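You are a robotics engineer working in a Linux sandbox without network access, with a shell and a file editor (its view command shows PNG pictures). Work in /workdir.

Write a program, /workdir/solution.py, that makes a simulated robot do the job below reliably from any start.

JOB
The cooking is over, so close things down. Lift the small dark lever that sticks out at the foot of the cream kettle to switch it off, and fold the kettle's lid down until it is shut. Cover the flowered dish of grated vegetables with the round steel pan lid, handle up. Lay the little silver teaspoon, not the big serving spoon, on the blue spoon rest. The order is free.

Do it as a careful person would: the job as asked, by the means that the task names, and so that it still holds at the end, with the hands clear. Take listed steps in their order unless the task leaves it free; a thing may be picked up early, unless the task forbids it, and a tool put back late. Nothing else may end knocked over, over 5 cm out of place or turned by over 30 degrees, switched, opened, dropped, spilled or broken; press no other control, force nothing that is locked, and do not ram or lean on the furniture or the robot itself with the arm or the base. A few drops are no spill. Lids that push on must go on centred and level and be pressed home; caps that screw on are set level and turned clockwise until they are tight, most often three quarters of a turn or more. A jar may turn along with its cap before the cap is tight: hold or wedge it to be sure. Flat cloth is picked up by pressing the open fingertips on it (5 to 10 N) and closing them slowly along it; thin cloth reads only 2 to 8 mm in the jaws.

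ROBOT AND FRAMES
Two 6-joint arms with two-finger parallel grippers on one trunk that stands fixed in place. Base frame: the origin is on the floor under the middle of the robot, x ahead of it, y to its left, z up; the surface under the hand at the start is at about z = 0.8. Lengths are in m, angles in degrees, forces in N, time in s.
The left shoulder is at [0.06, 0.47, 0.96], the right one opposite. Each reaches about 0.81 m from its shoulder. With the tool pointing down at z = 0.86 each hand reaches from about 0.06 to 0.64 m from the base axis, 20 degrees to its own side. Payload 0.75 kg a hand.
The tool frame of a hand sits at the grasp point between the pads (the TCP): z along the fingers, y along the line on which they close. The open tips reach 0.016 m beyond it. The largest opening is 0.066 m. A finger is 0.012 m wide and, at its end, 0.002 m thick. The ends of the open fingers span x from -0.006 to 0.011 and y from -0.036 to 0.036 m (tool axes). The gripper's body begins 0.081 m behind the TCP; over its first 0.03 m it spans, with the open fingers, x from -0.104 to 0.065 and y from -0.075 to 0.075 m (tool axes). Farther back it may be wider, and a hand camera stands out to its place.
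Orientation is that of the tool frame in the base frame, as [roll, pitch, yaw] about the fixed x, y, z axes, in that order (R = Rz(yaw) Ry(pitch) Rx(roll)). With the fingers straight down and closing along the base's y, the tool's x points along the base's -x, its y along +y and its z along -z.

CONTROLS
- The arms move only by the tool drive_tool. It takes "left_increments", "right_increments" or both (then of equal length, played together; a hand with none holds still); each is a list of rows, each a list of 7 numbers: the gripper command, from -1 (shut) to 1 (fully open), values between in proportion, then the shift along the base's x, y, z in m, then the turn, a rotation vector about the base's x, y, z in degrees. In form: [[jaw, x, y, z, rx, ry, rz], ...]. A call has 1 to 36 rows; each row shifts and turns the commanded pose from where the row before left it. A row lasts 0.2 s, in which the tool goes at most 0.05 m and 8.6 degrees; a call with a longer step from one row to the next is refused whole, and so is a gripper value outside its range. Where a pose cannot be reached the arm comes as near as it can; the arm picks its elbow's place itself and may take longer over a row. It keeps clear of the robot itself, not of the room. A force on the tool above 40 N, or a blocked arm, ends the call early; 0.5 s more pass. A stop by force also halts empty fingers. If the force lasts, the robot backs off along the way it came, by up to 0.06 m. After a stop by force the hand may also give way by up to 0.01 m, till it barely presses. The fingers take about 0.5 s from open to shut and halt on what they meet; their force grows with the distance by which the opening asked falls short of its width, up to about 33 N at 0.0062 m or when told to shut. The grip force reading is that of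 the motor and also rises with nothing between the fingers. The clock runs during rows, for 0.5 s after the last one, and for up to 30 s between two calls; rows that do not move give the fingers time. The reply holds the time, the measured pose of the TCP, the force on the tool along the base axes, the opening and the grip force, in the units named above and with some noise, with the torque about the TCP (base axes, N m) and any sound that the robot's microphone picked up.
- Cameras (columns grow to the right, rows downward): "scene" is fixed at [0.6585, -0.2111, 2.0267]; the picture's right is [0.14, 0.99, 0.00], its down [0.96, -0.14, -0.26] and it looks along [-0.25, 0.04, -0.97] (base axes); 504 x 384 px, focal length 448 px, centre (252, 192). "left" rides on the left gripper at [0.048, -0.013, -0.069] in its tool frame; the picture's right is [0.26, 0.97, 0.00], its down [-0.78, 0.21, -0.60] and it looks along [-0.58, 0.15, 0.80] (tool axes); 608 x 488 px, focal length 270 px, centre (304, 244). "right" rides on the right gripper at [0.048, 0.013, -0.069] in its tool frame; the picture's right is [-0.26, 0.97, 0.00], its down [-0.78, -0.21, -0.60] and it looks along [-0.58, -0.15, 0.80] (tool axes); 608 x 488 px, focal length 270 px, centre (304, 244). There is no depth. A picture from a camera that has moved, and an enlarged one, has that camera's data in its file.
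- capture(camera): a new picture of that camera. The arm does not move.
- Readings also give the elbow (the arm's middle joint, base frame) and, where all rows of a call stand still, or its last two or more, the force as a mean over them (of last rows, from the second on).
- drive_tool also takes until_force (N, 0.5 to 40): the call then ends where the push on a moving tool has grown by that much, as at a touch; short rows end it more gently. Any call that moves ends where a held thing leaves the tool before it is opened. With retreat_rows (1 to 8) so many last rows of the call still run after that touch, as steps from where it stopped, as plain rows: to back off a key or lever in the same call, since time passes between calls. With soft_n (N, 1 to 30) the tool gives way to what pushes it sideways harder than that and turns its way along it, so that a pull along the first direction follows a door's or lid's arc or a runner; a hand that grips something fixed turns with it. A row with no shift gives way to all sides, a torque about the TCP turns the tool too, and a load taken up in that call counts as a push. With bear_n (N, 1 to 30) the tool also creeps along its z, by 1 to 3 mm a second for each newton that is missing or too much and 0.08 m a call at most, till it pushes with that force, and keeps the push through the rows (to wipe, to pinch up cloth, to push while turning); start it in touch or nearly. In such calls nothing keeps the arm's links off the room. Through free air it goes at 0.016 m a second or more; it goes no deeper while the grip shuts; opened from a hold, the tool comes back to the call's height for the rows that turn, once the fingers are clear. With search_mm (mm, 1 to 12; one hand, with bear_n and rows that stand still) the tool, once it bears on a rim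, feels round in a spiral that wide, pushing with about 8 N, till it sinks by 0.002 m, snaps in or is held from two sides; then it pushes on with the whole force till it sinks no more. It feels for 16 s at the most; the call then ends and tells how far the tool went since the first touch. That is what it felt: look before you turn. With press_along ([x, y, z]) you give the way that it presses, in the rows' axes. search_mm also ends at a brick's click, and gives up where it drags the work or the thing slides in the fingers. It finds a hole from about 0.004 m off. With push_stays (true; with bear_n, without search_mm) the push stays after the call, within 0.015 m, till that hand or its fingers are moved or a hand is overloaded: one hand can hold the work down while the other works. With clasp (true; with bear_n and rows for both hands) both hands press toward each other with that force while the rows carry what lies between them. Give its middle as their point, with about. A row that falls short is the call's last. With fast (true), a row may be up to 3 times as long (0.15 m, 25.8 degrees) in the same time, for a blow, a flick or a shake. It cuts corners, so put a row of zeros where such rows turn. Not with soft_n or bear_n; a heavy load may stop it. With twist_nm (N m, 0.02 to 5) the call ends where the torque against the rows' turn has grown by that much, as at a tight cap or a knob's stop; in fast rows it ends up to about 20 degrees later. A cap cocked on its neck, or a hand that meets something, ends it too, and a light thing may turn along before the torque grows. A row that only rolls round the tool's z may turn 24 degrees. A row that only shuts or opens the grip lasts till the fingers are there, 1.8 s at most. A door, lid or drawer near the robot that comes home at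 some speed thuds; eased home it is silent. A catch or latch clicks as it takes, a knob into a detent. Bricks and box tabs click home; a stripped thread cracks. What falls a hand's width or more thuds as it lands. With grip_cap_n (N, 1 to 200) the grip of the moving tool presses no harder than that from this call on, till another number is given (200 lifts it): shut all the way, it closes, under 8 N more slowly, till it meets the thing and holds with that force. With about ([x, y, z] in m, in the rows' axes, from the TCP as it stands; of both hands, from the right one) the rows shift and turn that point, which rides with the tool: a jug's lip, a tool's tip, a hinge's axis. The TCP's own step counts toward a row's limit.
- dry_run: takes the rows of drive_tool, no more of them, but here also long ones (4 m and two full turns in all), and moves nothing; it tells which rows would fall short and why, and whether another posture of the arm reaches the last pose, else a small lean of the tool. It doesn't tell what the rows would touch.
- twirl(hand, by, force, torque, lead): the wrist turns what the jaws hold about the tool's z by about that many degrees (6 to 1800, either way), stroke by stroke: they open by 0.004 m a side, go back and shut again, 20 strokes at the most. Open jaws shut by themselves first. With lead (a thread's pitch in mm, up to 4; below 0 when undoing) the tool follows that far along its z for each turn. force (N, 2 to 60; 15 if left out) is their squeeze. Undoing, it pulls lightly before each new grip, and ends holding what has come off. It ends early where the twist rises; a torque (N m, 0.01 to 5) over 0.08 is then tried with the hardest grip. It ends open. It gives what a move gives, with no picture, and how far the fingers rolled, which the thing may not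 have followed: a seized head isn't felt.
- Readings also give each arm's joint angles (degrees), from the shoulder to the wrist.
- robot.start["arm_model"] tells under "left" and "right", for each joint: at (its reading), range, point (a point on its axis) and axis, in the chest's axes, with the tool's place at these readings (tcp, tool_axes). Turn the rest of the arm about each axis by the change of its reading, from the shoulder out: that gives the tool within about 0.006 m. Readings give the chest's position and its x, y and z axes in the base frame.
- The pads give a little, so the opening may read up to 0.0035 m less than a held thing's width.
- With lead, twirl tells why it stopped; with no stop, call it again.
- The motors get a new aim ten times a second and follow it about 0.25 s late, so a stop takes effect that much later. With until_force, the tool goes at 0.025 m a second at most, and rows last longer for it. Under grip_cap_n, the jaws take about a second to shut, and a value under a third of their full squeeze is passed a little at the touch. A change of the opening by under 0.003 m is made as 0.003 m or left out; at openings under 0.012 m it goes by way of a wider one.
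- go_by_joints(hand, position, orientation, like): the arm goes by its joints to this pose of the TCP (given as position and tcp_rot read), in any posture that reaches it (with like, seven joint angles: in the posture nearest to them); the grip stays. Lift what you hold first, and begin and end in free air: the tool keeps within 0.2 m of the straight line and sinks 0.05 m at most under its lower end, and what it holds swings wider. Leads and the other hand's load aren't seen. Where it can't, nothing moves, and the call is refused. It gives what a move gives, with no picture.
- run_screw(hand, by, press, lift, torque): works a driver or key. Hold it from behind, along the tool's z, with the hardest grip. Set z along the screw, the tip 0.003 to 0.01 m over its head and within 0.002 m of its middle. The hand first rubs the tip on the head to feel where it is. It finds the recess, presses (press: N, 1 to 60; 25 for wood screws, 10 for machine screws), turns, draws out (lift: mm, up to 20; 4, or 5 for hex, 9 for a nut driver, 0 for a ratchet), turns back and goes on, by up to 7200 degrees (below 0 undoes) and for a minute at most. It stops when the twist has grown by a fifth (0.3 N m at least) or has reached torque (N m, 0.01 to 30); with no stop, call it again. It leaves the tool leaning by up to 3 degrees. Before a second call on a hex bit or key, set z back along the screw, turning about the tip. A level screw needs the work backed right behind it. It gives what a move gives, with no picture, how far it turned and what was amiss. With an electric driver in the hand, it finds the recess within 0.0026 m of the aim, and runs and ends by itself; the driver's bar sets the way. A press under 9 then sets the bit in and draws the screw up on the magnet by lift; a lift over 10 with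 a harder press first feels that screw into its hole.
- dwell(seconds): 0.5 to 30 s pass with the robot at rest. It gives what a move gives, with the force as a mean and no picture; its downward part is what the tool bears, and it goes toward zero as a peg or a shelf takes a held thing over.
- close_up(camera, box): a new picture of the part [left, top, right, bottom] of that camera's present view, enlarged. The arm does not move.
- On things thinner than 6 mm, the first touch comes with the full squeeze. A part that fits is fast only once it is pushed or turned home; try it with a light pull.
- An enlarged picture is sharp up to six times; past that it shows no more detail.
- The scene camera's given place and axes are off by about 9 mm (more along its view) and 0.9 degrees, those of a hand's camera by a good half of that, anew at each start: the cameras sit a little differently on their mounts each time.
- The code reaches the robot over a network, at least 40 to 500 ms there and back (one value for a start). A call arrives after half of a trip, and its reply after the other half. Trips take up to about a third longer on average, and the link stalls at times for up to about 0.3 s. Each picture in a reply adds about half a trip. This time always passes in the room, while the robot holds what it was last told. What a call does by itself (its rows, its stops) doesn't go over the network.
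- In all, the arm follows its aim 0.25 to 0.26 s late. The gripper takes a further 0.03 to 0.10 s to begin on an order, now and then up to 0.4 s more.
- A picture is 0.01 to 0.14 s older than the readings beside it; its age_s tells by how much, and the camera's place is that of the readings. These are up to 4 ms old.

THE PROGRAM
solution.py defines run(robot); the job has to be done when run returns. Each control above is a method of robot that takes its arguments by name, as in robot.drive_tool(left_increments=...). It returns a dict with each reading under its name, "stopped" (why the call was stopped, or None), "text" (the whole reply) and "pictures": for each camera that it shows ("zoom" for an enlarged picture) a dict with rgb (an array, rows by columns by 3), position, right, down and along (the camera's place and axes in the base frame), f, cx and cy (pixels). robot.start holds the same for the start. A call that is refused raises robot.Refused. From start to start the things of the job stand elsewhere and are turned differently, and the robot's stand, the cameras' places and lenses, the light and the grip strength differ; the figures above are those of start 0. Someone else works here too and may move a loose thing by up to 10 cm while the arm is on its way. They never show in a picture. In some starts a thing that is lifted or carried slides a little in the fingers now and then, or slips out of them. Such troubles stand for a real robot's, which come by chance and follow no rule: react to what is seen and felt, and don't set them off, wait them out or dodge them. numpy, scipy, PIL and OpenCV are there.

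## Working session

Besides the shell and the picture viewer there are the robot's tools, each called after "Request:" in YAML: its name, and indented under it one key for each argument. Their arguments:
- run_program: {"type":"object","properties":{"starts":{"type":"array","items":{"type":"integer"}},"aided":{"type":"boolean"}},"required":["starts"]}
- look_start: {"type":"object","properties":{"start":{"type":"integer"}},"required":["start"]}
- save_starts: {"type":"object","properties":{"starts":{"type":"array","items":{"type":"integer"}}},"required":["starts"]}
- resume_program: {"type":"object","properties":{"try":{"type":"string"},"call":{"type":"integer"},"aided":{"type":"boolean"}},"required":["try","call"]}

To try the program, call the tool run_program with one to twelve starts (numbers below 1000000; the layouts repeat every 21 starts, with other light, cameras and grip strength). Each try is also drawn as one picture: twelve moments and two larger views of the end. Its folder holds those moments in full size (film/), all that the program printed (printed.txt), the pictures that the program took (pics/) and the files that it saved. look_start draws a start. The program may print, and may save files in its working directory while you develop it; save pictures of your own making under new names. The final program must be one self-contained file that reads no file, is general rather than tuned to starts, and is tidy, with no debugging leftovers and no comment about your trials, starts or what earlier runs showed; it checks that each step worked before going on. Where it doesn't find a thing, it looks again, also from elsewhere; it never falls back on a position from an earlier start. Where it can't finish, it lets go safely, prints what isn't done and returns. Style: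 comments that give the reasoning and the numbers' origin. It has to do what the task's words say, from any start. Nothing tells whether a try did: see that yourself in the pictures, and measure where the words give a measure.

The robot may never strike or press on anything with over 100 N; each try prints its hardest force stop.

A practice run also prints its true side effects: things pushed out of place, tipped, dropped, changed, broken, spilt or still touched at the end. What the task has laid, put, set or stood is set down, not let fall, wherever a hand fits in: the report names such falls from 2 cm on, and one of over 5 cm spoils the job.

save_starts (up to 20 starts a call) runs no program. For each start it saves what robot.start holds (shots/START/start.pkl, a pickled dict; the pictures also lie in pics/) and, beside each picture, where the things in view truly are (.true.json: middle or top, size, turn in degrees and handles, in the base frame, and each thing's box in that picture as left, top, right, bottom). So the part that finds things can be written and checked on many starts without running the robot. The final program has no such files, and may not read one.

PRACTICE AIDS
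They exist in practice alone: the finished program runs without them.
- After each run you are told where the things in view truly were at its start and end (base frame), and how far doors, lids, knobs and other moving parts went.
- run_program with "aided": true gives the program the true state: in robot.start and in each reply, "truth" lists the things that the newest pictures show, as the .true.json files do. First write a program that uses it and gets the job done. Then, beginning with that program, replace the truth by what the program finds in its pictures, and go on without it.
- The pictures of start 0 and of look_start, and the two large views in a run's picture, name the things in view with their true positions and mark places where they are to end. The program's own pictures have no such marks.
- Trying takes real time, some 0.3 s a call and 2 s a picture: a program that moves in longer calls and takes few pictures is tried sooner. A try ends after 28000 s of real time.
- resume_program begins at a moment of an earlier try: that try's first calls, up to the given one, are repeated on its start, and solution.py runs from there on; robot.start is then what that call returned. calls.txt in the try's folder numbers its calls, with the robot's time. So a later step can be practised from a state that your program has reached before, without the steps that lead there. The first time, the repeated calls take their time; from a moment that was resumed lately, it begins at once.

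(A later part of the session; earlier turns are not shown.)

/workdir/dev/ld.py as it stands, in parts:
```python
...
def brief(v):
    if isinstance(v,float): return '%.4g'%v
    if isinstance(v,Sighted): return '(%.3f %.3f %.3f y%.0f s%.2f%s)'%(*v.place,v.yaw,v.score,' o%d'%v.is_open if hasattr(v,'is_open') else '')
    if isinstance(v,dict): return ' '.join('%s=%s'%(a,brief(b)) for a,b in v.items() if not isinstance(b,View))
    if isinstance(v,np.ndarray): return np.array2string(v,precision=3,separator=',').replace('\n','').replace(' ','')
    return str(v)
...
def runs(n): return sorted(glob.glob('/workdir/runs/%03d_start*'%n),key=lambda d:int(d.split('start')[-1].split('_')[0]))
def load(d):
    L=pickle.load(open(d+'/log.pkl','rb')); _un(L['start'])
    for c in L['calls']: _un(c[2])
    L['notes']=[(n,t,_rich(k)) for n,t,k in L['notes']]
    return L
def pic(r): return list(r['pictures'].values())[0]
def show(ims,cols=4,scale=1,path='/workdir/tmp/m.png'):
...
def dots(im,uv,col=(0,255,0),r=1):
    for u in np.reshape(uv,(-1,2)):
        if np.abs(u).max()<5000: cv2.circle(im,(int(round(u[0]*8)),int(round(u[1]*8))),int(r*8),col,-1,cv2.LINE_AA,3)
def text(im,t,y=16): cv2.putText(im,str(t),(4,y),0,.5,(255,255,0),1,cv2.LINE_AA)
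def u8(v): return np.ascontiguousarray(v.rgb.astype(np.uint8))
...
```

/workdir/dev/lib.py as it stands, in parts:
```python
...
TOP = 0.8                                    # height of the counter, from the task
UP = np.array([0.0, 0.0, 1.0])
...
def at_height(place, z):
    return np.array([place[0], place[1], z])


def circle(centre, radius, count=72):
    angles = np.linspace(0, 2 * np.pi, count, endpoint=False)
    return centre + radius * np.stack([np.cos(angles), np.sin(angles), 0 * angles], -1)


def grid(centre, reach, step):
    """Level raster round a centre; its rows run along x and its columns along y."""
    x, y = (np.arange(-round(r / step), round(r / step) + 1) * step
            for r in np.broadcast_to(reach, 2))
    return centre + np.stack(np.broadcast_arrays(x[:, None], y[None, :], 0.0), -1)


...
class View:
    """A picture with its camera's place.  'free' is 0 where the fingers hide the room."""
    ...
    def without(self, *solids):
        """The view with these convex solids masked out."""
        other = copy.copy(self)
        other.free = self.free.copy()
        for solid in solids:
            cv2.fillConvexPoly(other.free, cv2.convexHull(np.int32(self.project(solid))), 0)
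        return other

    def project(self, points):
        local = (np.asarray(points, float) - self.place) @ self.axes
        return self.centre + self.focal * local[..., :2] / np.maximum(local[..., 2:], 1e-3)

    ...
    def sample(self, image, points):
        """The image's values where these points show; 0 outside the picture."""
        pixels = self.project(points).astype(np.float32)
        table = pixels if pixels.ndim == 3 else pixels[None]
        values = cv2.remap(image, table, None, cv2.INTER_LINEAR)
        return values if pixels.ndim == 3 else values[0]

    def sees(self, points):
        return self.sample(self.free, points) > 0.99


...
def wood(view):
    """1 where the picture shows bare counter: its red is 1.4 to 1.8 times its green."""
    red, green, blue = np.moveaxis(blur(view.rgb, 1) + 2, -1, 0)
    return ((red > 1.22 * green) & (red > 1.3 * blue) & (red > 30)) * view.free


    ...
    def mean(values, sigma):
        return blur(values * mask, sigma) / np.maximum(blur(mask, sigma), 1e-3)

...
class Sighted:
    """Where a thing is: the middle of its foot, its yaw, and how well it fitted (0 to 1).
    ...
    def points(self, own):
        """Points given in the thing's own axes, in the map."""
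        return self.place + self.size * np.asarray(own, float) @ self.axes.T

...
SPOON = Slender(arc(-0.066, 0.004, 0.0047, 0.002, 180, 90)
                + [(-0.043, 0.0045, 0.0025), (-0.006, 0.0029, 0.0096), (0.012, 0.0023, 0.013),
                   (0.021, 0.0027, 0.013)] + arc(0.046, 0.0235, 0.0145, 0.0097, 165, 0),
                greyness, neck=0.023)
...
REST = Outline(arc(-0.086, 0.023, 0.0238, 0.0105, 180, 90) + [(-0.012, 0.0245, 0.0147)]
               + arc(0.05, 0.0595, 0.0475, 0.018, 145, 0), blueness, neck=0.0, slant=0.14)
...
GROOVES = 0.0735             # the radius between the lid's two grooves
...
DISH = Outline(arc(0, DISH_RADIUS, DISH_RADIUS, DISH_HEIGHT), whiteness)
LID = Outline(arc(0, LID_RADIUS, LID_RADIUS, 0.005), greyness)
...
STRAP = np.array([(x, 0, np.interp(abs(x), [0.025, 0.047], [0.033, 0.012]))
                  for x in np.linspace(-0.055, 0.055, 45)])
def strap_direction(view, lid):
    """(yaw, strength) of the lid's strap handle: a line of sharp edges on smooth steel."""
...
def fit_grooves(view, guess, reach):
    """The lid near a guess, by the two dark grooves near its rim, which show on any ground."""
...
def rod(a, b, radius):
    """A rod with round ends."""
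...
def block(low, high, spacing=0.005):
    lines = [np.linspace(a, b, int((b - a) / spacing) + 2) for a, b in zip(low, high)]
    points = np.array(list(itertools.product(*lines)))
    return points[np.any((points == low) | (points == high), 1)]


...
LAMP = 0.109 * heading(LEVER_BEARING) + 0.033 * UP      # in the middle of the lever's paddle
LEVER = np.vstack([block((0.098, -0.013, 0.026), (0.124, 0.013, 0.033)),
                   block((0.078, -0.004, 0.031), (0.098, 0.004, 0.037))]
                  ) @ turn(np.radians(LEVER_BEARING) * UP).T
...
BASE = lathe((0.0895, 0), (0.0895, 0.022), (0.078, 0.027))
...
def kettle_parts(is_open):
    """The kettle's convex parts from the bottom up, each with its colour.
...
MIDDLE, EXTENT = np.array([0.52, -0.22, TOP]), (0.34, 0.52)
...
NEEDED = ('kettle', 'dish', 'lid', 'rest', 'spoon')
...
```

Request:
save_starts:
  starts: [260,261,262,263,264,265,266,267,268,269,270,271,272,273,274,275,276,277,278,279]

```text
shots/260: start.pkl, pics/000_scene.true.json, pics/000_right.true.json, pics/000_left.true.json
shots/261: start.pkl, pics/000_scene.true.json, pics/000_right.true.json, pics/000_left.true.json
shots/262: start.pkl, pics/000_scene.true.json, pics/000_right.true.json, pics/000_left.true.json
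shots/263: start.pkl, pics/000_scene.true.json, pics/000_right.true.json, pics/000_left.true.json
shots/264: start.pkl, pics/000_scene.true.json, pics/000_right.true.json, pics/000_left.true.json
shots/265: start.pkl, pics/000_scene.true.json, pics/000_right.true.json, pics/000_left.true.json
shots/266: start.pkl, pics/000_scene.true.json, pics/000_right.true.json, pics/000_left.true.json
shots/267: start.pkl, pics/000_scene.true.json, pics/000_right.true.json, pics/000_left.true.json
shots/268: start.pkl, pics/000_scene.true.json, pics/000_right.true.json, pics/000_left.true.json
shots/269: start.pkl, pics/000_scene.true.json, pics/000_right.true.json, pics/000_left.true.json
shots/270: start.pkl, pics/000_scene.true.json, pics/000_right.true.json, pics/000_left.true.json
shots/271: start.pkl, pics/000_scene.true.json, pics/000_right.true.json, pics/000_left.true.json
shots/272: start.pkl, pics/000_scene.true.json, pics/000_right.true.json, pics/000_left.true.json
shots/273: start.pkl, pics/000_scene.true.json, pics/000_right.true.json, pics/000_left.true.json
shots/274: start.pkl, pics/000_scene.true.json, pics/000_right.true.json, pics/000_left.true.json
shots/275: start.pkl, pics/000_scene.true.json, pics/000_right.true.json, pics/000_left.true.json
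shots/276: start.pkl, pics/000_scene.true.json, pics/000_right.true.json, pics/000_left.true.json
shots/277: start.pkl, pics/000_scene.true.json, pics/000_right.true.json, pics/000_left.true.json
shots/278: start.pkl, pics/000_scene.true.json, pics/000_right.true.json, pics/000_left.true.json
shots/279: start.pkl, pics/000_scene.true.json, pics/000_right.true.json, pics/000_left.true.json
```

Request:
save_starts:
  starts: [280,281,282,283,284,285,286,287,288,289,290,291,292,293,294,295,296,297,298,299]

```text
shots/280: start.pkl, pics/000_scene.true.json, pics/000_right.true.json, pics/000_left.true.json
shots/281: start.pkl, pics/000_scene.true.json, pics/000_right.true.json, pics/000_left.true.json
shots/282: start.pkl, pics/000_scene.true.json, pics/000_right.true.json, pics/000_left.true.json
shots/283: start.pkl, pics/000_scene.true.json, pics/000_right.true.json, pics/000_left.true.json
shots/284: start.pkl, pics/000_scene.true.json, pics/000_right.true.json, pics/000_left.true.json
shots/285: start.pkl, pics/000_scene.true.json, pics/000_right.true.json, pics/000_left.true.json
shots/286: start.pkl, pics/000_scene.true.json, pics/000_right.true.json, pics/000_left.true.json
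shots/287: start.pkl, pics/000_scene.true.json, pics/000_right.true.json, pics/000_left.true.json
shots/288: start.pkl, pics/000_scene.true.json, pics/000_right.true.json, pics/000_left.true.json
shots/289: start.pkl, pics/000_scene.true.json, pics/000_right.true.json, pics/000_left.true.json
shots/290: start.pkl, pics/000_scene.true.json, pics/000_right.true.json, pics/000_left.true.json
shots/291: start.pkl, pics/000_scene.true.json, pics/000_right.true.json, pics/000_left.true.json
shots/292: start.pkl, pics/000_scene.true.json, pics/000_right.true.json, pics/000_left.true.json
shots/293: start.pkl, pics/000_scene.true.json, pics/000_right.true.json, pics/000_left.true.json
shots/294: start.pkl, pics/000_scene.true.json, pics/000_right.true.json, pics/000_left.true.json
shots/295: start.pkl, pics/000_scene.true.json, pics/000_right.true.json, pics/000_left.true.json
shots/296: start.pkl, pics/000_scene.true.json, pics/000_right.true.json, pics/000_left.true.json
shots/297: start.pkl, pics/000_scene.true.json, pics/000_right.true.json, pics/000_left.true.json
shots/298: start.pkl, pics/000_scene.true.json, pics/000_right.true.json, pics/000_left.true.json
shots/299: start.pkl, pics/000_scene.true.json, pics/000_right.true.json, pics/000_left.true.json
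```

```bash
cd /workdir; cat shots/200/pics/000_scene.true.json | head -c 900; echo; cat > tmp/c1.py <<'EOF'
import sys,json; sys.path.insert(0,'dev')
from ld import *
R=[]
for d in sorted(glob.glob('shots/*'),key=lambda d:int(d.split('/')[1])):
    s=pickle.load(open(d+'/start.pkl','rb')); v=View(s['pictures']['scene'])
    T=json.load(open(d+'/pics/000_scene.true.json')); T=T if isinstance(T,list) else T.get('things',T)
    T={t['name']:t for t in T}
    g=grid(MIDDLE,EXTENT,0.005); px=v.sample(v.rgb,g); w=v.sample(wood(v),g)>0.99
    wm=np.median(px[w],0)
    if 'flowered bowl' not in T: continue
    c=np.array(T['flowered bowl']['middle']); ring=v.sample(v.rgb,circle(at_height(c,TOP+0.04),0.07,120)); ring=ring[ring.max(1)>=np.percentile(ring.max(1),40)]
    dm=np.median(ring,0)
    lg=lambda m:(m.max(),np.log((m[0]+6)/(m[1]+6)),np.log((m[1]+6)/(m[2]+6)))
    R.append((int(d.split('/')[1]),w.mean(),*lg(wm),*lg(dm)))
R=np.array(R); np.save('tmp/col.npy',R)
print(np.percentile(R[:,1:],[0,5,25,50,75,95,100],axis=0).round(2))
print(np.corrcoef(R[:,2:].T).round(2))
for j,n in((2,'wood bright'),(3,'wood warm'),(4,'wood yellow'),(5,'dish bright'),(6,'dish warm'),(7,'dish yellow'),(1,'wood share')):
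    o=np.argsort(R[:,j]); print(n,[(int(R[i,0]),round(R[i,j],2).item()) for i in np.r_[o[:5],o[-5:]]])
EOF
python3 tmp/c1.py
```

```text
{"time_s": 0.0, "things": [{"name": "kettle switch", "centre": [0.394, -0.025, 0.829], "handles": [[0.389, -0.028, 0.831]], "moves": "turns", "axis": [0.5, -0.87, 0.0], "pivot": [0.427, -0.006, 0.838], "now": 14.0, "shut_open": [0.0, 14.0], "box": [289, 181, 304, 197]}, {"name": "kettle lid", "centre": [0.491, -0.023, 1.072], "handles": [[0.49, -0.044, 1.092]], "moves": "turns", "axis": [1.0, 0.0, 0.0], "pivot": [0.49, -0.032, 1.015], "now": 81.7, "shut_open": [0.0, 82.0], "box": [302, 176, 325, 230]}, {"name": "steel pan lid", "centre": [0.71, -0.182, 0.817], "size": [0.164, 0.164, 0.035], "yaw": -90.0, "tilt": 0, "foot_top_z": [0.8, 0.835], "handles": [[0.71, -0.182, 0.831]], "box": [222, 281, 283, 344]}, {"name": "flowered bowl", "centre": [0.51, -0.2, 0.825], "size": [0.175, 0.172, 0.05], "yaw": -90.0, "tilt": 0, "foot_top_z": [0.8, 0.85], "box": [204, 204, 270, 269]}, {"name": "teasTraceback (most recent call last):
  File "/workdir/tmp/c1.py", line 11, in <module>
    c=np.array(T['flowered bowl']['middle']); ring=v.sample(v.rgb,circle(at_height(c,TOP+0.04),0.07,120)); ring=ring[ring.max(1)>=np.percentile(ring.max(1),40)]
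               ~~~~~~~~~~~~~~~~~~^^^^^^^^^^
KeyError: 'middle'
```

```bash
cd /workdir; sed -i "s/\['middle'\]/['centre']/" tmp/c1.py; python3 tmp/c1.py
```

```text
[[  0.37  84.42   0.36   0.36 150.38  -0.02   0.01]
 [  0.45 100.41   0.39   0.39 182.64   0.01   0.05]
 [  0.52 109.75   0.42   0.41 200.14   0.04   0.07]
 [  0.55 114.05   0.44   0.43 208.07   0.06   0.1 ]
 [  0.58 120.54   0.46   0.44 217.65   0.07   0.11]
 [  0.61 132.28   0.49   0.48 237.16   0.1    0.14]
 [  0.73 139.8    0.53   0.52 248.44   0.17   0.46]]
[[ 1.   -0.03  0.09  0.97  0.    0.04]
 [-0.03  1.    0.55  0.01  0.85  0.33]
 [ 0.09  0.55  1.    0.13  0.42  0.54]
 [ 0.97  0.01  0.13  1.   -0.03 -0.01]
 [ 0.    0.85  0.42 -0.03  1.    0.47]
 [ 0.04  0.33  0.54 -0.01  0.47  1.  ]]
wood bright [(266, 84.42), (262, 93.12), (237, 93.85), (204, 94.79), (212, 96.35), (286, 134.3), (239, 135.61), (296, 135.88), (209, 138.5), (23, 139.8)]
wood warm [(20, 0.36), (209, 0.39), (294, 0.39), (208, 0.39), (203, 0.39), (229, 0.5), (256, 0.5), (17, 0.5), (218, 0.5), (250, 0.53)]
wood yellow [(20, 0.36), (240, 0.38), (206, 0.38), (270, 0.38), (285, 0.38), (16, 0.48), (30, 0.49), (282, 0.5), (242, 0.51), (222, 0.52)]
dish bright [(266, 150.38), (237, 169.97), (262, 172.17), (204, 174.86), (249, 176.63), (239, 238.95), (224, 241.52), (296, 243.95), (23, 247.21), (209, 248.44)]
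dish warm [(261, -0.02), (20, -0.02), (208, -0.01), (203, -0.0), (225, 0.0), (296, 0.11), (279, 0.11), (17, 0.13), (218, 0.13), (250, 0.17)]
dish yellow [(261, 0.01), (20, 0.02), (1, 0.03), (220, 0.04), (271, 0.04), (250, 0.17), (242, 0.17), (222, 0.19), (251, 0.27), (243, 0.46)]
wood share [(240, 0.37), (261, 0.39), (268, 0.41), (297, 0.43), (287, 0.44), (228, 0.62), (249, 0.63), (229, 0.63), (17, 0.65), (250, 0.73)]
```

```bash
cd /workdir; cat > tmp/c2.py <<'EOF'
import sys,json; sys.path.insert(0,'dev')
from ld import *
lg=lambda m:np.array((m.max(),np.log((m[0]+6)/(m[1]+6)),np.log((m[1]+6)/(m[2]+6))))
for d in runs(21)+runs(20):
    L=load(d); v=[x[2] for x in L['notes'] if x[1]=='survey'][0]['view']
    g=grid(MIDDLE,EXTENT,0.005); px=v.sample(v.rgb,g); w=v.sample(wood(v),g)>0.99
    H=[]
    for c in L['calls']:
        if c[0]=='capture' and c[1]['camera']=='right':
            h=View(pic(c[2])); m=wood(h)>0.5
            if m.mean()>0.1: H.append(lg(np.median(h.rgb[m],0)))
    H=np.array(H)
    print(d[-9:],lg(np.median(px[w],0)).round(2),'hand first4',np.median(H[:4],0).round(2),'all',np.median(H,0).round(2),'min',H.min(0).round(2),'max',H.max(0).round(2),'match',np.percentile([x[2]['match'] for x in L['notes'] if x[1]=='match'],[0,25,50]).round(2))
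ims=[]
for n in (266,250,222,243,261,240,209,268,237):
    s=pickle.load(open('shots/%d/start.pkl'%n,'rb')); im=s['pictures']['scene']['rgb'].copy(); text(im,n); ims.append(im)
show(ims,3,0.8)
EOF
python3 tmp/c2.py
```

```text
_start105 [138.89   0.42   0.43] hand first4 [127.5    0.49   0.47] all [112.5    0.47   0.44] min [68.    0.37  0.25] max [132.     0.51   0.5 ] match [0.   0.82 0.86]
_start106 [136.41   0.44   0.45] hand first4 [138.     0.47   0.51] all [116.     0.45   0.42] min [54.    0.35  0.3 ] max [151.     0.48   0.53] match [0.   0.37 0.67]
_start107 [117.34   0.42   0.47] hand first4 [124.     0.46   0.46] all [108.     0.46   0.44] min [82.    0.39  0.31] max [129.     0.52   0.5 ] match [0.   0.76 0.88]
_start108 [119.43   0.44   0.41] hand first4 [132.5    0.47   0.44] all [113.     0.46   0.42] min [96.    0.28  0.28] max [137.     0.5    0.46] match [0.   0.83 0.88]
_start109 [125.75   0.44   0.44] hand first4 [132.5   0.5   0.5] all [112.5    0.49   0.46] min [59.    0.32  0.25] max [147.     0.54   0.53] match [0.   0.79 0.88]
_start110 [124.93   0.41   0.42] hand first4 [121.     0.44   0.44] all [116.     0.41   0.38] min [92.    0.38  0.34] max [129.     0.47   0.46] match [0. 0. 0.]
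_start111 [105.84   0.52   0.53] hand first4 [113.5    0.47   0.48] all [110.     0.47   0.46] min [94.    0.42  0.41] max [120.     0.49   0.49] match [0.   0.88 0.92]
_start112 [120.53   0.46   0.44] hand first4 [121.     0.44   0.44] all [109.5    0.43   0.39] min [94.    0.39  0.33] max [127.     0.47   0.46] match [0.   0.59 0.83]
_start113 [114.88   0.45   0.45] hand first4 [117.5    0.46   0.47] all [98.    0.46  0.39] min [84.    0.41  0.33] max [124.     0.53   0.48] match [0.   0.57 0.8 ]
_start114 [122.64   0.47   0.45] hand first4 [137.     0.52   0.5 ] all [115.     0.52   0.46] min [52.    0.35  0.22] max [142.     0.56   0.52] match [0.   0.87 0.89]
_start115 [111.41   0.41   0.42] hand first4 [136.     0.45   0.43] all [132.     0.43   0.4 ] min [109.     0.33   0.28] max [143.     0.46   0.45] match [0.   0.43 0.82]
20_start1 [116.25   0.41   0.4 ] hand first4 [139.5    0.51   0.5 ] all [132.     0.49   0.46] min [42.    0.29  0.18] max [152.     0.53   0.51] match [0.   0.71 0.88]
20_start3 [118.72   0.41   0.43] hand first4 [145.     0.44   0.44] all [123.     0.43   0.42] min [102.     0.37   0.34] max [150.     0.45   0.47] match [0.   0.34 0.83]
20_start4 [122.02   0.42   0.44] hand first4 [139.     0.44   0.46] all [132.     0.42   0.43] min [97.    0.39  0.39] max [155.     0.45   0.49] match [0.   0.   0.71]
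20_start5 [111.18   0.44   0.43] hand first4 [130.     0.4    0.43] all [120.5    0.4    0.39] min [96.    0.37  0.31] max [140.     0.43   0.46] match [0.   0.62 0.85]
20_start9 [128.96   0.43   0.43] hand first4 [182.     0.5    0.51] all [162.     0.51   0.48] min [41.    0.21  0.14] max [214.     0.54   0.53] match [0.   0.81 0.87]
0_start11 [124.43   0.46   0.39] hand first4 [130.     0.5    0.46] all [120.5    0.49   0.43] min [107.     0.4    0.37] max [136.     0.54   0.49] match [0.   0.83 0.89]
0_start16 [106.48   0.46   0.49] hand first4 [123.5    0.45   0.48] all [115.     0.44   0.43] min [82.    0.37  0.26] max [136.     0.46   0.49] match [0.   0.82 0.87]
0_start20 [112.81   0.37   0.36] hand first4 [144.     0.43   0.46] all [134.5    0.42   0.41] min [112.     0.36   0.22] max [164.     0.45   0.48] match [0.   0.5  0.84]
```

View /workdir/tmp/m.png

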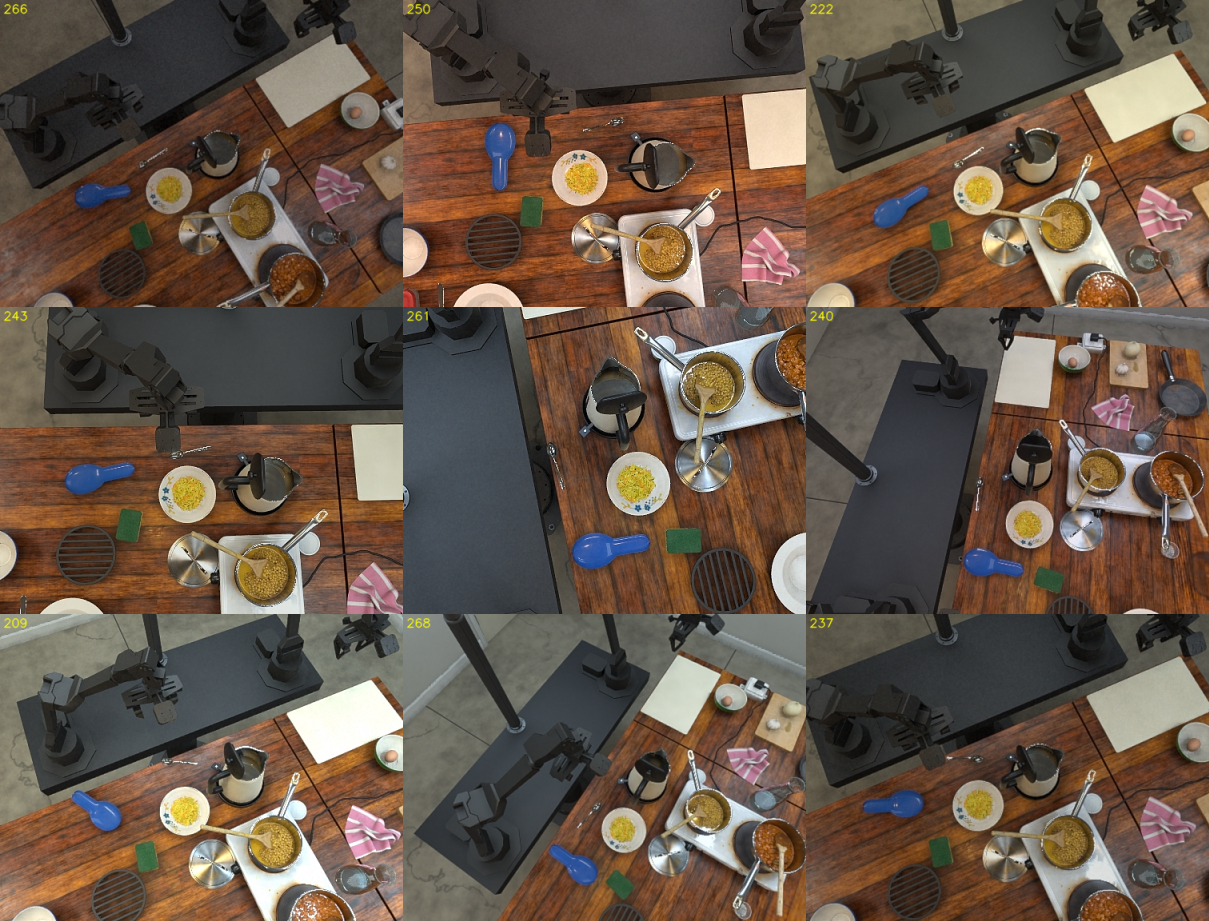

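```bash
cd /workdir; cat > tmp/b3.py <<'EOF'
import sys; sys.path.insert(0,'dev')
from ld import *
L=load('runs/021_start110')
for k,tag,d in L['notes']:
    if tag=='survey': print(k,tag,brief({n:t for n,t in d['things'].items() if n in('lid',)}),d['missing'])
    elif tag in('step','trouble','match','pick','plan','grip','over','dish'): print(k,tag,brief({a:b for a,b in d.items() if a not in('spoon','seat')}))
ims=[]
lid=None
for k,tag,d in L['notes']:
    if tag=='survey': lid=d['things']['lid']
    if tag=='pick' and d['name']=='lid':
        v=d['view']; im=u8(v); dots(im,v.project(lid.points(LID.edge))); text(im,'%d %.2f'%(k,d['score'])); ims.append(im)
show(ims,3,0.7)
EOF
python3 tmp/b3.py
```

```text
8 survey lid=(0.674 -0.148 0.800 y43 s0.52) set()
16 match match=0.8774
16 match match=0.928
16 match match=0.9071
16 match match=0.9009
16 step aim=the teaspoon on the rest
16 plan grip=[0.003,0.,0.004,0.,0.,-180.] across=False
20 match match=0.6632
20 pick name=spoon score=0.885 d=[0.,-0.002,0.] yaw=-0.1714 tip=[0.265,-0.16,0.854]
23 match match=0.7086
23 pick name=spoon score=0.8135 d=[-0.,0.,0.] yaw=-0.07035 tip=[0.264,-0.159,0.824]
25 match match=0.7092
25 pick name=spoon score=0.7789 d=[-0.,0.,0.] yaw=0.1064 tip=[0.265,-0.161,0.804]
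26 grip name=spoon opening=0.0048 tip=[0.,-0.001,-0.]
31 match match=0.9336
43 survey lid=(0.674 -0.148 0.800 y43 s0.52) set()
43 step aim=the kettle switched off
43 plan yaw=31.2 lean=50 lamp=[0.003,-0.,-0.]
48 match match=0.3889
56 match match=0
64 survey lid=(0.674 -0.148 0.800 y43 s0.52) set()
64 step aim=the kettle's lid shut
64 plan hand=(0, 70)
79 survey lid=(0.674 -0.148 0.800 y43 s0.52) set()
79 step aim=the dish covered
79 plan grip=[0.009,0.002,0.024,51.21,9.03,0.] swing=20 slide=[-0.009,-0.049,0.003]
85 match match=0
85 pick name=lid score=0.5497 d=[-0.005,-0.006,0.] yaw=0 tip=[0.655,-0.172,0.854]
88 match match=0
88 pick name=lid score=0.3696 d=[-0.013,-0.003,0.] yaw=0 tip=[0.669,-0.153,0.837]
90 match match=0
90 pick name=lid score=0.237 d=[-0.01,0.002,0.] yaw=0 tip=[0.679,-0.143,0.824]
90 trouble t=the lid is no longer where it was
99 survey lid=(0.674 -0.148 0.800 y43 s0.51) set()
99 step aim=the dish covered
99 plan grip=[0.009,0.002,0.024,51.21,9.03,0.] swing=20 slide=[-0.009,-0.049,0.003]
104 match match=0
104 pick name=lid score=0.566 d=[-0.006,-0.006,0.] yaw=0 tip=[0.655,-0.172,0.854]
107 match match=0
107 pick name=lid score=0.3725 d=[-0.012,-0.003,0.] yaw=0 tip=[0.67,-0.154,0.837]
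109 match match=0
109 pick name=lid score=0.1759 d=[-0.002,0.006,0.] yaw=0 tip=[0.68,-0.142,0.822]
109 trouble t=the lid is no longer where it was
118 survey lid=(0.674 -0.148 0.800 y43 s0.51) set()
118 step aim=the dish covered
118 plan grip=[0.009,0.002,0.024,51.21,9.03,0.] swing=20 slide=[-0.009,-0.049,0.003]
123 match match=0
123 pick name=lid score=0.5901 d=[-0.005,-0.006,0.] yaw=0 tip=[0.655,-0.173,0.856]
126 match match=0
126 pick name=lid score=0.3404 d=[-0.013,-0.004,0.] yaw=0 tip=[0.669,-0.153,0.837]
128 match match=0
128 pick name=lid score=0.2519 d=[-0.01,0.001,0.] yaw=0 tip=[0.678,-0.142,0.824]
129 grip name=lid opening=0.0053 tip=[0.,0.,0.]
140 over slip=[-0.002,0.004,0.] seen=(0.472 -0.163 0.869 y0 s0.64) opening=0.0048
140 dish found=(0.474 -0.167 0.800 y0 s0.77) d=[-0.001,0.,0.]
154 survey lid=(0.473 -0.167 0.845 y68 s0.51) set()
```

View /workdir/tmp/m.png

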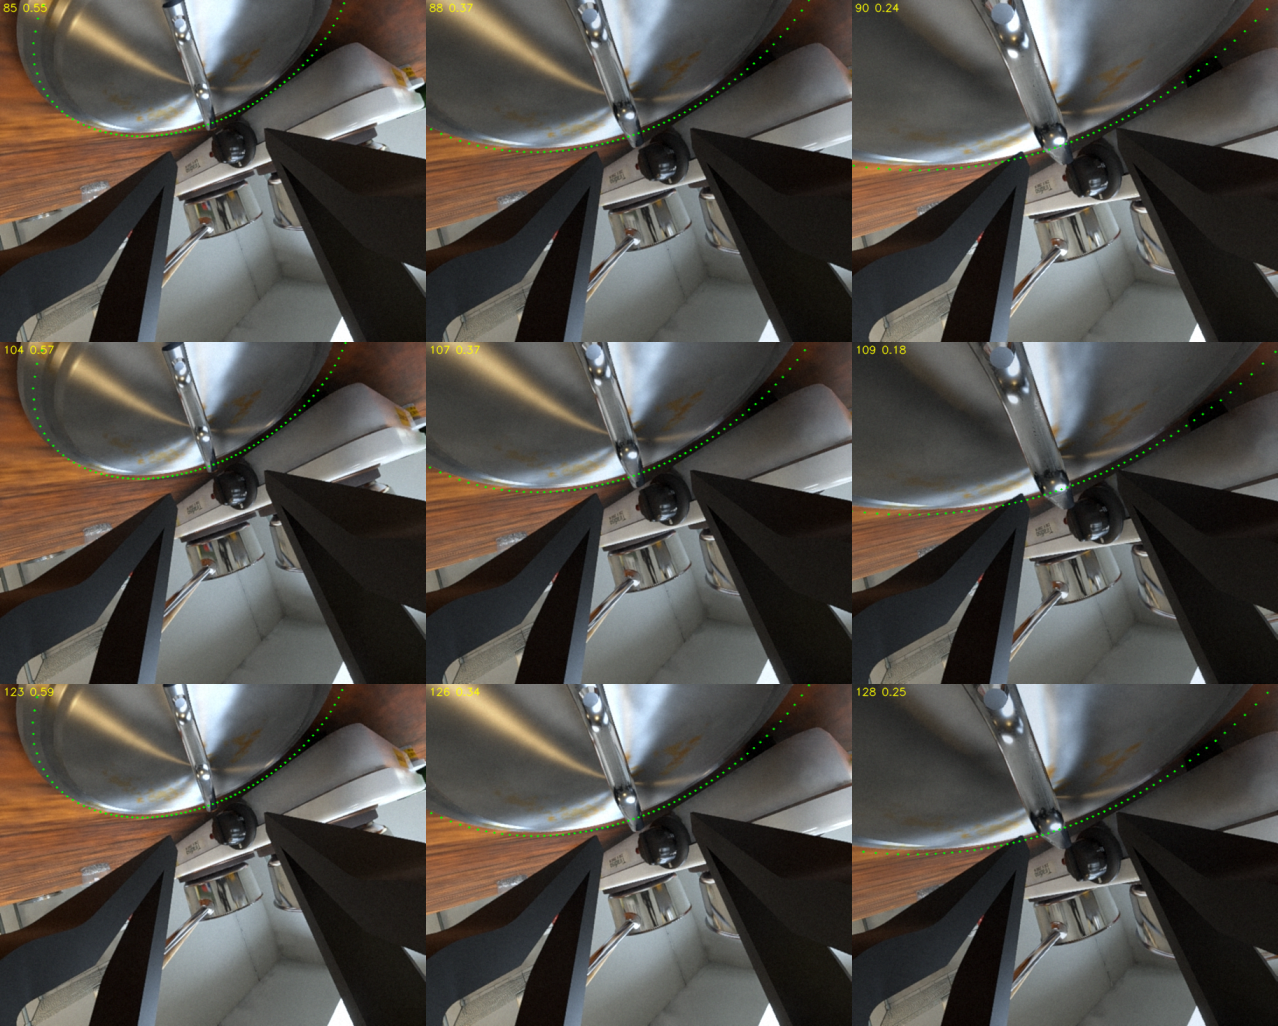

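```bash
cd /workdir; cat > tmp/b4.py <<'EOF'
import sys; sys.path.insert(0,'dev')
from ld import *
for n in map(int,sys.argv[1:]):
  for d in runs(n):
    try: L=pickle.load(open(d+'/log.pkl','rb'))
    except Exception: continue
    out={'spoon':[],'lid':[]}; m=0; ex=[]
    for k,tag,x in L['notes']:
        if tag=='match': m=x['match']
        if tag=='pick': out[x['name']].append('%.2f/%d%s'%(x['score'],1000*np.linalg.norm(x['d']),'m' if m>0.7 else ''))
        if tag=='rest': ex.append('rest %.2f/%d'%(x['score'],1000*np.linalg.norm(x['d'])))
        if tag=='over': ex.append('over %.2f/%d'%(x['seen']['score'],1000*np.linalg.norm(x['slip'])))
        if tag=='seen': ex.append('lamp '+str(np.round(1000*x['d']).astype(int).tolist()).replace(' ',''))
        if tag=='knob': ex.append('k%.2f'%x['depth'])
    S=[x[2] for x in L['notes'] if x[1]=='survey']
    mins={n:min([s['things'][n]['score'] for s in S if n in s['things'] and n not in s['missing']] or [0]) for n in NEEDED+('stirrer',)}
    print(d[-8:].strip('_startr'),' '.join('%s%.2f'%(n[:2],v) for n,v in mins.items()),'|',' '.join(out['spoon']),'|',' '.join(out['lid']),'|',' '.join(ex))
EOF
python3 tmp/b4.py 20 21; ls runs | sed 's/_.*//' | uniq -c | tr '\n' ' '
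```

```text
0_start1 ke0.58 di0.99 li0.43 re0.90 sp0.85 st0.78 | 0.80/3m 0.77/0m 0.81/0 | 0.79/0m 0.75/0 0.67/0 | rest 1.00/4 lamp [-1,2,-2] k0.93 over 0.64/2 k0.92
0_start3 ke0.69 di0.98 li0.51 re0.88 sp0.68 st0.85 | 0.81/85 0.86/0m 0.76/0m 0.77/0m | 0.76/0 0.66/1 0.57/1 0.88/1m 0.85/0 0.78/0 | rest 0.94/3 lamp [0,1,-1] k0.70 k0.71 over 0.59/2 k0.74
0_start4 ke0.66 di0.61 li0.48 re0.91 sp0.88 st0.89 | 0.86/1 0.77/0 0.78/0 | 0.82/0m 0.78/1 0.73/2 | rest 0.93/2 lamp [0,0,-2] k0.71 over 0.71/1 k0.73
0_start5 ke0.64 di0.96 li0.52 re0.87 sp0.75 st0.85 | 0.90/1m 0.85/0m 0.84/0m | 0.75/1 0.66/1 0.56/0 | rest 0.99/4 lamp [-1,1,-2] k0.89 over 0.60/1 k0.86
0_start9 ke0.53 di0.99 li0.37 re0.90 sp0.71 st0.69 | 0.78/2m 0.68/0m 0.61/0m | 0.71/1 0.70/1 0.58/1 | rest 0.99/3 lamp [0,0,-2] k0.95 over 0.74/1 k0.97
11 ke0.57 di0.99 li0.37 re0.91 sp0.72 st0.79 | 0.77/1m 0.73/0m 0.73/0m | 0.78/1 0.73/0 0.68/1 | rest 0.97/2 lamp [0,-1,-1] k0.93 over 0.69/1 k0.93
16 ke0.63 di0.94 li0.47 re0.88 sp0.62 st0.79 | 0.68/0m 0.68/5m 0.71/2m | 0.85/1m 0.70/1 0.58/2 | rest 0.97/3 lamp [-1,2,-3] k0.66 over 0.61/2 k0.61
20 ke0.64 di0.94 li0.49 re0.82 sp0.65 st0.78 | 0.82/2 0.83/0 0.80/0 | 0.81/2m 0.78/2 0.70/2 | rest 0.92/4 lamp [1,-1,0] k0.96 over 0.67/5 k0.96
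105 ke0.64 di0.87 li0.21 re0.67 sp0.77 st0.78 | 0.02/31m 0.80/0m 0.67/1m 0.64/3m | 0.84/1m 0.83/1 0.78/0 | rest 0.91/9 lamp [0,0,0] k0.83 over 0.26/2 k0.98
106 ke0.63 di0.76 li0.46 re0.87 sp0.61 st0.85 | 0.86/0m 0.82/0 0.83/0 | 0.73/1 0.66/1 0.57/1 | rest 0.97/3 lamp [0,0,-2] k0.70 over 0.76/1 k0.70
107 ke0.59 di0.93 li0.39 re0.88 sp0.74 st0.79 | 0.76/0m 0.72/2m 0.63/9m | 0.79/1 0.73/2 0.61/0 | rest 0.99/5 lamp [-1,1,-2] k0.99 over 0.94/2 k0.99
108 ke0.56 di0.99 li0.42 re0.92 sp0.75 st0.83 | 0.13/10m 0.79/1m 0.70/0m 0.63/0m | 0.69/1 0.60/3 0.53/3 | rest 0.98/2 lamp [0,0,-1] k0.96 over 0.67/4 k0.98
109 ke0.55 di1.00 li0.41 re0.91 sp0.55 st0.79 | 0.79/1m 0.68/0m 0.61/0m | 0.64/3 0.59/4 0.26/14 | rest 0.97/2 lamp [-1,1,-2] k0.93 over 0.65/2 k0.93
110 ke0.66 di0.92 li0.51 re0.91 sp0.69 st0.90 | 0.89/1 0.81/0m 0.78/0m | 0.55/8 0.37/13 0.24/9 0.57/8 0.37/12 0.18/6 0.59/7 0.34/13 0.25/9 | rest 0.99/2 lamp [-1,1,-3] k0.92 k0.93 k0.92 over 0.64/4 k0.92
111 ke0.36 di0.96 li0.40 re0.92 sp0.65 st0.62 | 0.77/1m 0.81/0m 0.76/1m | 0.75/0 0.72/1 0.66/1 | rest 0.99/4 lamp [0,0,-1] k0.96 over 0.72/2 k0.93
112 ke0.65 di0.98 li0.51 re0.90 sp0.62 st0.82 | 0.77/1m 0.72/0 0.74/0 | 0.79/0m 0.77/0 0.73/0 | rest 1.00/5 lamp [0,1,-1] k0.88 over 0.71/2 k0.84
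113 ke0.66 di0.97 li0.49 re0.88 sp0.63 st0.85 | 0.82/0m 0.65/0m 0.66/0m | 0.80/6 0.70/1 0.54/1 | rest 0.92/3 lamp [0,0,-3] k0.81 over 0.61/7 k0.80
114 ke0.59 di0.99 li0.37 re0.80 sp0.69 st0.81 | 0.77/0m 0.73/0m 0.65/0m | 0.81/1 0.78/0 0.67/0 | rest 0.94/6 lamp [0,-1,-1] k0.89 over 0.73/0 k0.90
115 ke0.66 di0.91 li0.56 re0.87 sp0.60 st0.84 | 0.76/0m 0.74/0m 0.75/0 | 0.80/1m 0.75/0 0.70/1 | rest 0.99/2 lamp [1,-1,-3] k0.97 over 0.67/1 k0.97
      1 002       1 004       1 005       3 006       2 007       2 008       8 009       1 010       3 011       6 012      12 013       8 014       8 015       3 016       6 017       6 018       6 019       8 020      11 021 
```

```bash
cd /workdir; cat > tmp/b5.py <<'EOF'
import sys; sys.path.insert(0,'dev')
from ld import *
L=load('runs/021_start105')
S=[x[2] for x in L['notes'] if x[1]=='survey']
ims=[]
for s in S:
    v=s['view']; lid=s['things']['lid']; print(brief({n:s['things'][n] for n in('lid','rest')}), fit_grooves(v,lid,0.004).score, strap_direction(v,lid))
for s in (S[0],S[-1]):
    v=s['view']; lid=s['things']['lid']
    ims.append(v.sample(v.rgb,grid(lid.place+0.005*UP,0.11,0.0005)))
v=S[-1]['view']; r=S[-1]['things']['rest']; ims.append(v.sample(v.rgb,grid(r.place+0.005*UP,0.11,0.0005)))
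show(ims,3,1)
P=[c for c in L['calls'][:8] if c[0] in('capture','close_up')]
print([(c[0],c[1].get('box'),pic(c[2])['f'],pic(c[2])['position']) for c in P])
EOF
python3 tmp/b5.py
```

```text
lid=(0.691 -0.196 0.800 y43 s0.21) rest=(0.375 -0.438 0.800 y282 s0.67) 0.28601827621459963 (np.int64(43), np.float64(0.11224865383572047))
lid=(0.691 -0.196 0.800 y43 s0.21) rest=(0.375 -0.438 0.800 y282 s0.67) 0.28768415451049806 (np.int64(43), np.float64(0.11210428873697914))
lid=(0.691 -0.196 0.800 y43 s0.21) rest=(0.375 -0.438 0.800 y282 s0.67) 0.28111426035563153 (np.int64(43), np.float64(0.11398360237242683))
lid=(0.691 -0.196 0.800 y43 s0.21) rest=(0.375 -0.438 0.800 y282 s0.67) 0.2823479970296224 (np.int64(43), np.float64(0.1133512466672868))
lid=(0.691 -0.196 0.800 y43 s0.21) rest=(0.375 -0.438 0.800 y282 s0.67) 0.28608449300130206 (np.int64(43), np.float64(0.11171908908420136))
lid=(0.487 -0.212 0.846 y47 s0.47) rest=(0.375 -0.438 0.800 y282 s0.67) 0.4634804407755534 (np.int64(47), np.float64(0.392434825594463))
[('capture', None, 527.5, array([0.2843, 0.2971, 2.0077])), ('close_up', [0, 5, 219, 172], 1213.0, array([0.2843, 0.2971, 2.0077])), ('close_up', [0, 111, 219, 278], 1213.0, array([0.2843, 0.2971, 2.0077])), ('close_up', [0, 217, 219, 384], 1213.0, array([0.2843, 0.2971, 2.0077])), ('close_up', [136, 5, 355, 172], 1213.0, array([0.2843, 0.2971, 2.0077])), ('close_up', [136, 111, 355, 278], 1213.0, array([0.2843, 0.2971, 2.0077])), ('close_up', [136, 217, 355, 384], 1213.0, array([0.2843, 0.2971, 2.0077]))]
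```

View /workdir/tmp/m.png

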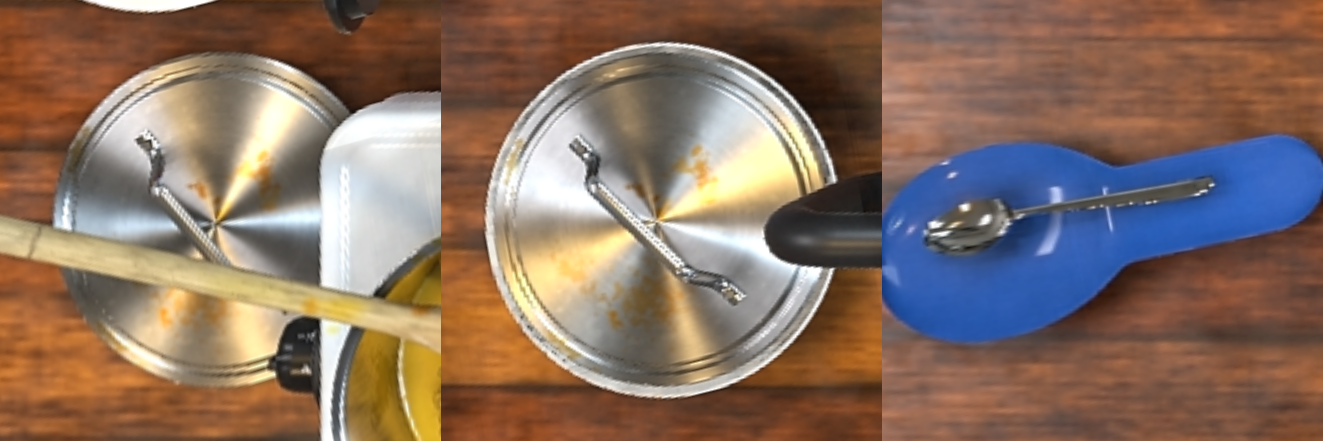

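```bash
cd /workdir; cat > tmp/c3.py <<'EOF'
import sys,json; sys.path.insert(0,'dev')
from ld import *
L=load('runs/021_start110'); s=[x[2] for x in L['notes'] if x[1]=='survey'][0]['things']
rel=s['stirrer'].place-s['lid'].place; print(rel,s['stirrer'].yaw)
R=[]
for d in sorted(glob.glob('shots/*'),key=lambda d:int(d.split('/')[1])):
    st=pickle.load(open(d+'/start.pkl','rb')); v=View(st['pictures']['scene'])
    T={t['name']:t for t in json.load(open(d+'/pics/000_scene.true.json'))['things']}
    if 'steel pan lid' not in T or 'kettle switch' not in T: print(d,'no',set(T)); continue
    lid=Sighted(at_height(T['steel pan lid']['centre'],TOP),43)
    sw=np.array(T['kettle switch']['centre']); k=Sighted(at_height(sw+[0.096,0.024,0],TOP),90)
    stir=Sighted(at_height(sw+[0.274,-0.1,0],TOP),63)
    hob=at_height(sw+[0.316,-0.157,0],TOP)+block((-0.09,0.085,0.02),(0.3,0.33,0.07),0.05)
    rodv=v.without(stir.points(rod([-0.098, 0, 0.258], [0.1, 0, 0.135], 0.009)),hob)
    kv=v.without(*[k.points(p) for p,_ in kettle_parts(True) if p is not LEVER and p is not BASE])
    def vis(view,name,shape):
        if name not in T: return -1
        t=T[name]; return view.sees(Sighted(at_height(t['centre'],TOP),t['yaw']).points(shape)).mean()
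    R.append((int(d.split('/')[1]),*v.place,v.focal,rodv.sees(lid.points(STRAP)).mean(),rodv.sees(lid.points(circle(0.005*UP,GROOVES))).mean(),kv.sees(k.points(circle(LAMP,0.006))).mean(),vis(kv,'teaspoon',SPOON.edge),vis(kv,'spoon rest',REST.edge),vis(kv,'flowered bowl',DISH.edge)))
R=np.array(R); print(np.percentile(R[:,1:],[0,5,25,50,75,95,100],axis=0).round(2))
for j,n in((5,'strap'),(6,'grooves'),(7,'lamp'),(8,'spoon'),(9,'rest'),(10,'dish'),(4,'focal')):
    o=np.argsort(R[:,j]); print(n,[(int(R[i,0]),round(R[i,j],2).item()) for i in o[:10]])
for lay in (0,1,2): print(R[R[:,0]%21==lay][:,:5].round(2))
EOF
python3 tmp/c3.py
```

```text
[-0.0381  0.0836 -0.    ] 62.966800335994996
[[  0.16  -0.4    1.94 326.2    0.51   0.71   0.     1.     1.     0.75]
 [  0.35  -0.34   1.97 372.83   0.58   0.71   0.     1.     1.     0.89]
 [  0.49  -0.23   2.   410.98   1.     0.79   0.61   1.     1.     0.91]
 [  0.59  -0.15   2.02 430.45   1.     0.85   1.     1.     1.     0.92]
 [  0.67  -0.08   2.05 466.22   1.     0.93   1.     1.     1.     0.93]
 [  0.76   0.01   2.3  527.5    1.     1.     1.     1.     1.     0.94]
 [  0.93   0.43   2.33 527.5    1.     1.     1.     1.     1.     0.97]]
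strap [(297, 0.51), (278, 0.53), (244, 0.53), (30, 0.56), (226, 0.56), (280, 0.56), (205, 0.56), (258, 0.58), (282, 0.58), (224, 0.6)]
grooves [(1, 0.71), (11, 0.71), (15, 0.71), (39, 0.71), (266, 0.71), (273, 0.71), (280, 0.71), (228, 0.71), (297, 0.71), (291, 0.71)]
lamp [(1, 0.0), (15, 0.0), (13, 0.0), (17, 0.0), (21, 0.0), (211, 0.0), (207, 0.0), (32, 0.0), (252, 0.0), (265, 0.0)]
spoon [(0, 1.0), (1, 1.0), (2, 1.0), (3, 1.0), (4, 1.0), (5, 1.0), (6, 1.0), (7, 1.0), (8, 1.0), (9, 1.0)]
rest [(0, 1.0), (1, 1.0), (2, 1.0), (3, 1.0), (4, 1.0), (5, 1.0), (6, 1.0), (7, 1.0), (8, 1.0), (9, 1.0)]
dish [(297, 0.75), (280, 0.78), (270, 0.79), (21, 0.88), (17, 0.88), (235, 0.89), (273, 0.89), (239, 0.89), (281, 0.89), (264, 0.89)]
focal [(9, 326.2), (283, 333.4), (268, 339.1), (233, 356.3), (263, 360.4), (249, 361.4), (24, 362.0), (240, 373.4), (206, 376.4), (16, 378.7)]
[[  0.     0.66  -0.21   2.03 448.2 ]
 [ 21.     0.75  -0.09   2.01 421.  ]
 [210.     0.71  -0.29   1.99 414.3 ]
 [231.     0.57  -0.08   2.06 381.4 ]
 [252.     0.62  -0.07   2.05 424.  ]
 [273.     0.62  -0.06   2.05 420.4 ]
 [294.     0.68  -0.17   2.03 468.  ]]
[[  1.     0.62   0.03   2.03 430.1 ]
 [ 22.     0.66  -0.12   2.02 431.5 ]
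 [211.     0.68   0.04   2.02 432.9 ]
 [232.     0.93  -0.08   2.3  527.5 ]
 [253.     0.6   -0.13   2.03 402.1 ]
 [274.     0.52  -0.04   2.05 381.9 ]
 [295.     0.56  -0.27   2.01 416.5 ]]
[[  2.     0.59  -0.34   1.97 414.7 ]
 [ 23.     0.44  -0.07   2.04 466.3 ]
 [212.     0.29  -0.23   2.01 445.5 ]
 [233.     0.28  -0.33   1.98 356.3 ]
 [254.     0.61  -0.06   2.02 451.4 ]
 [275.     0.62  -0.28   1.98 411.1 ]
 [296.     0.61  -0.04   2.02 509.  ]]
```

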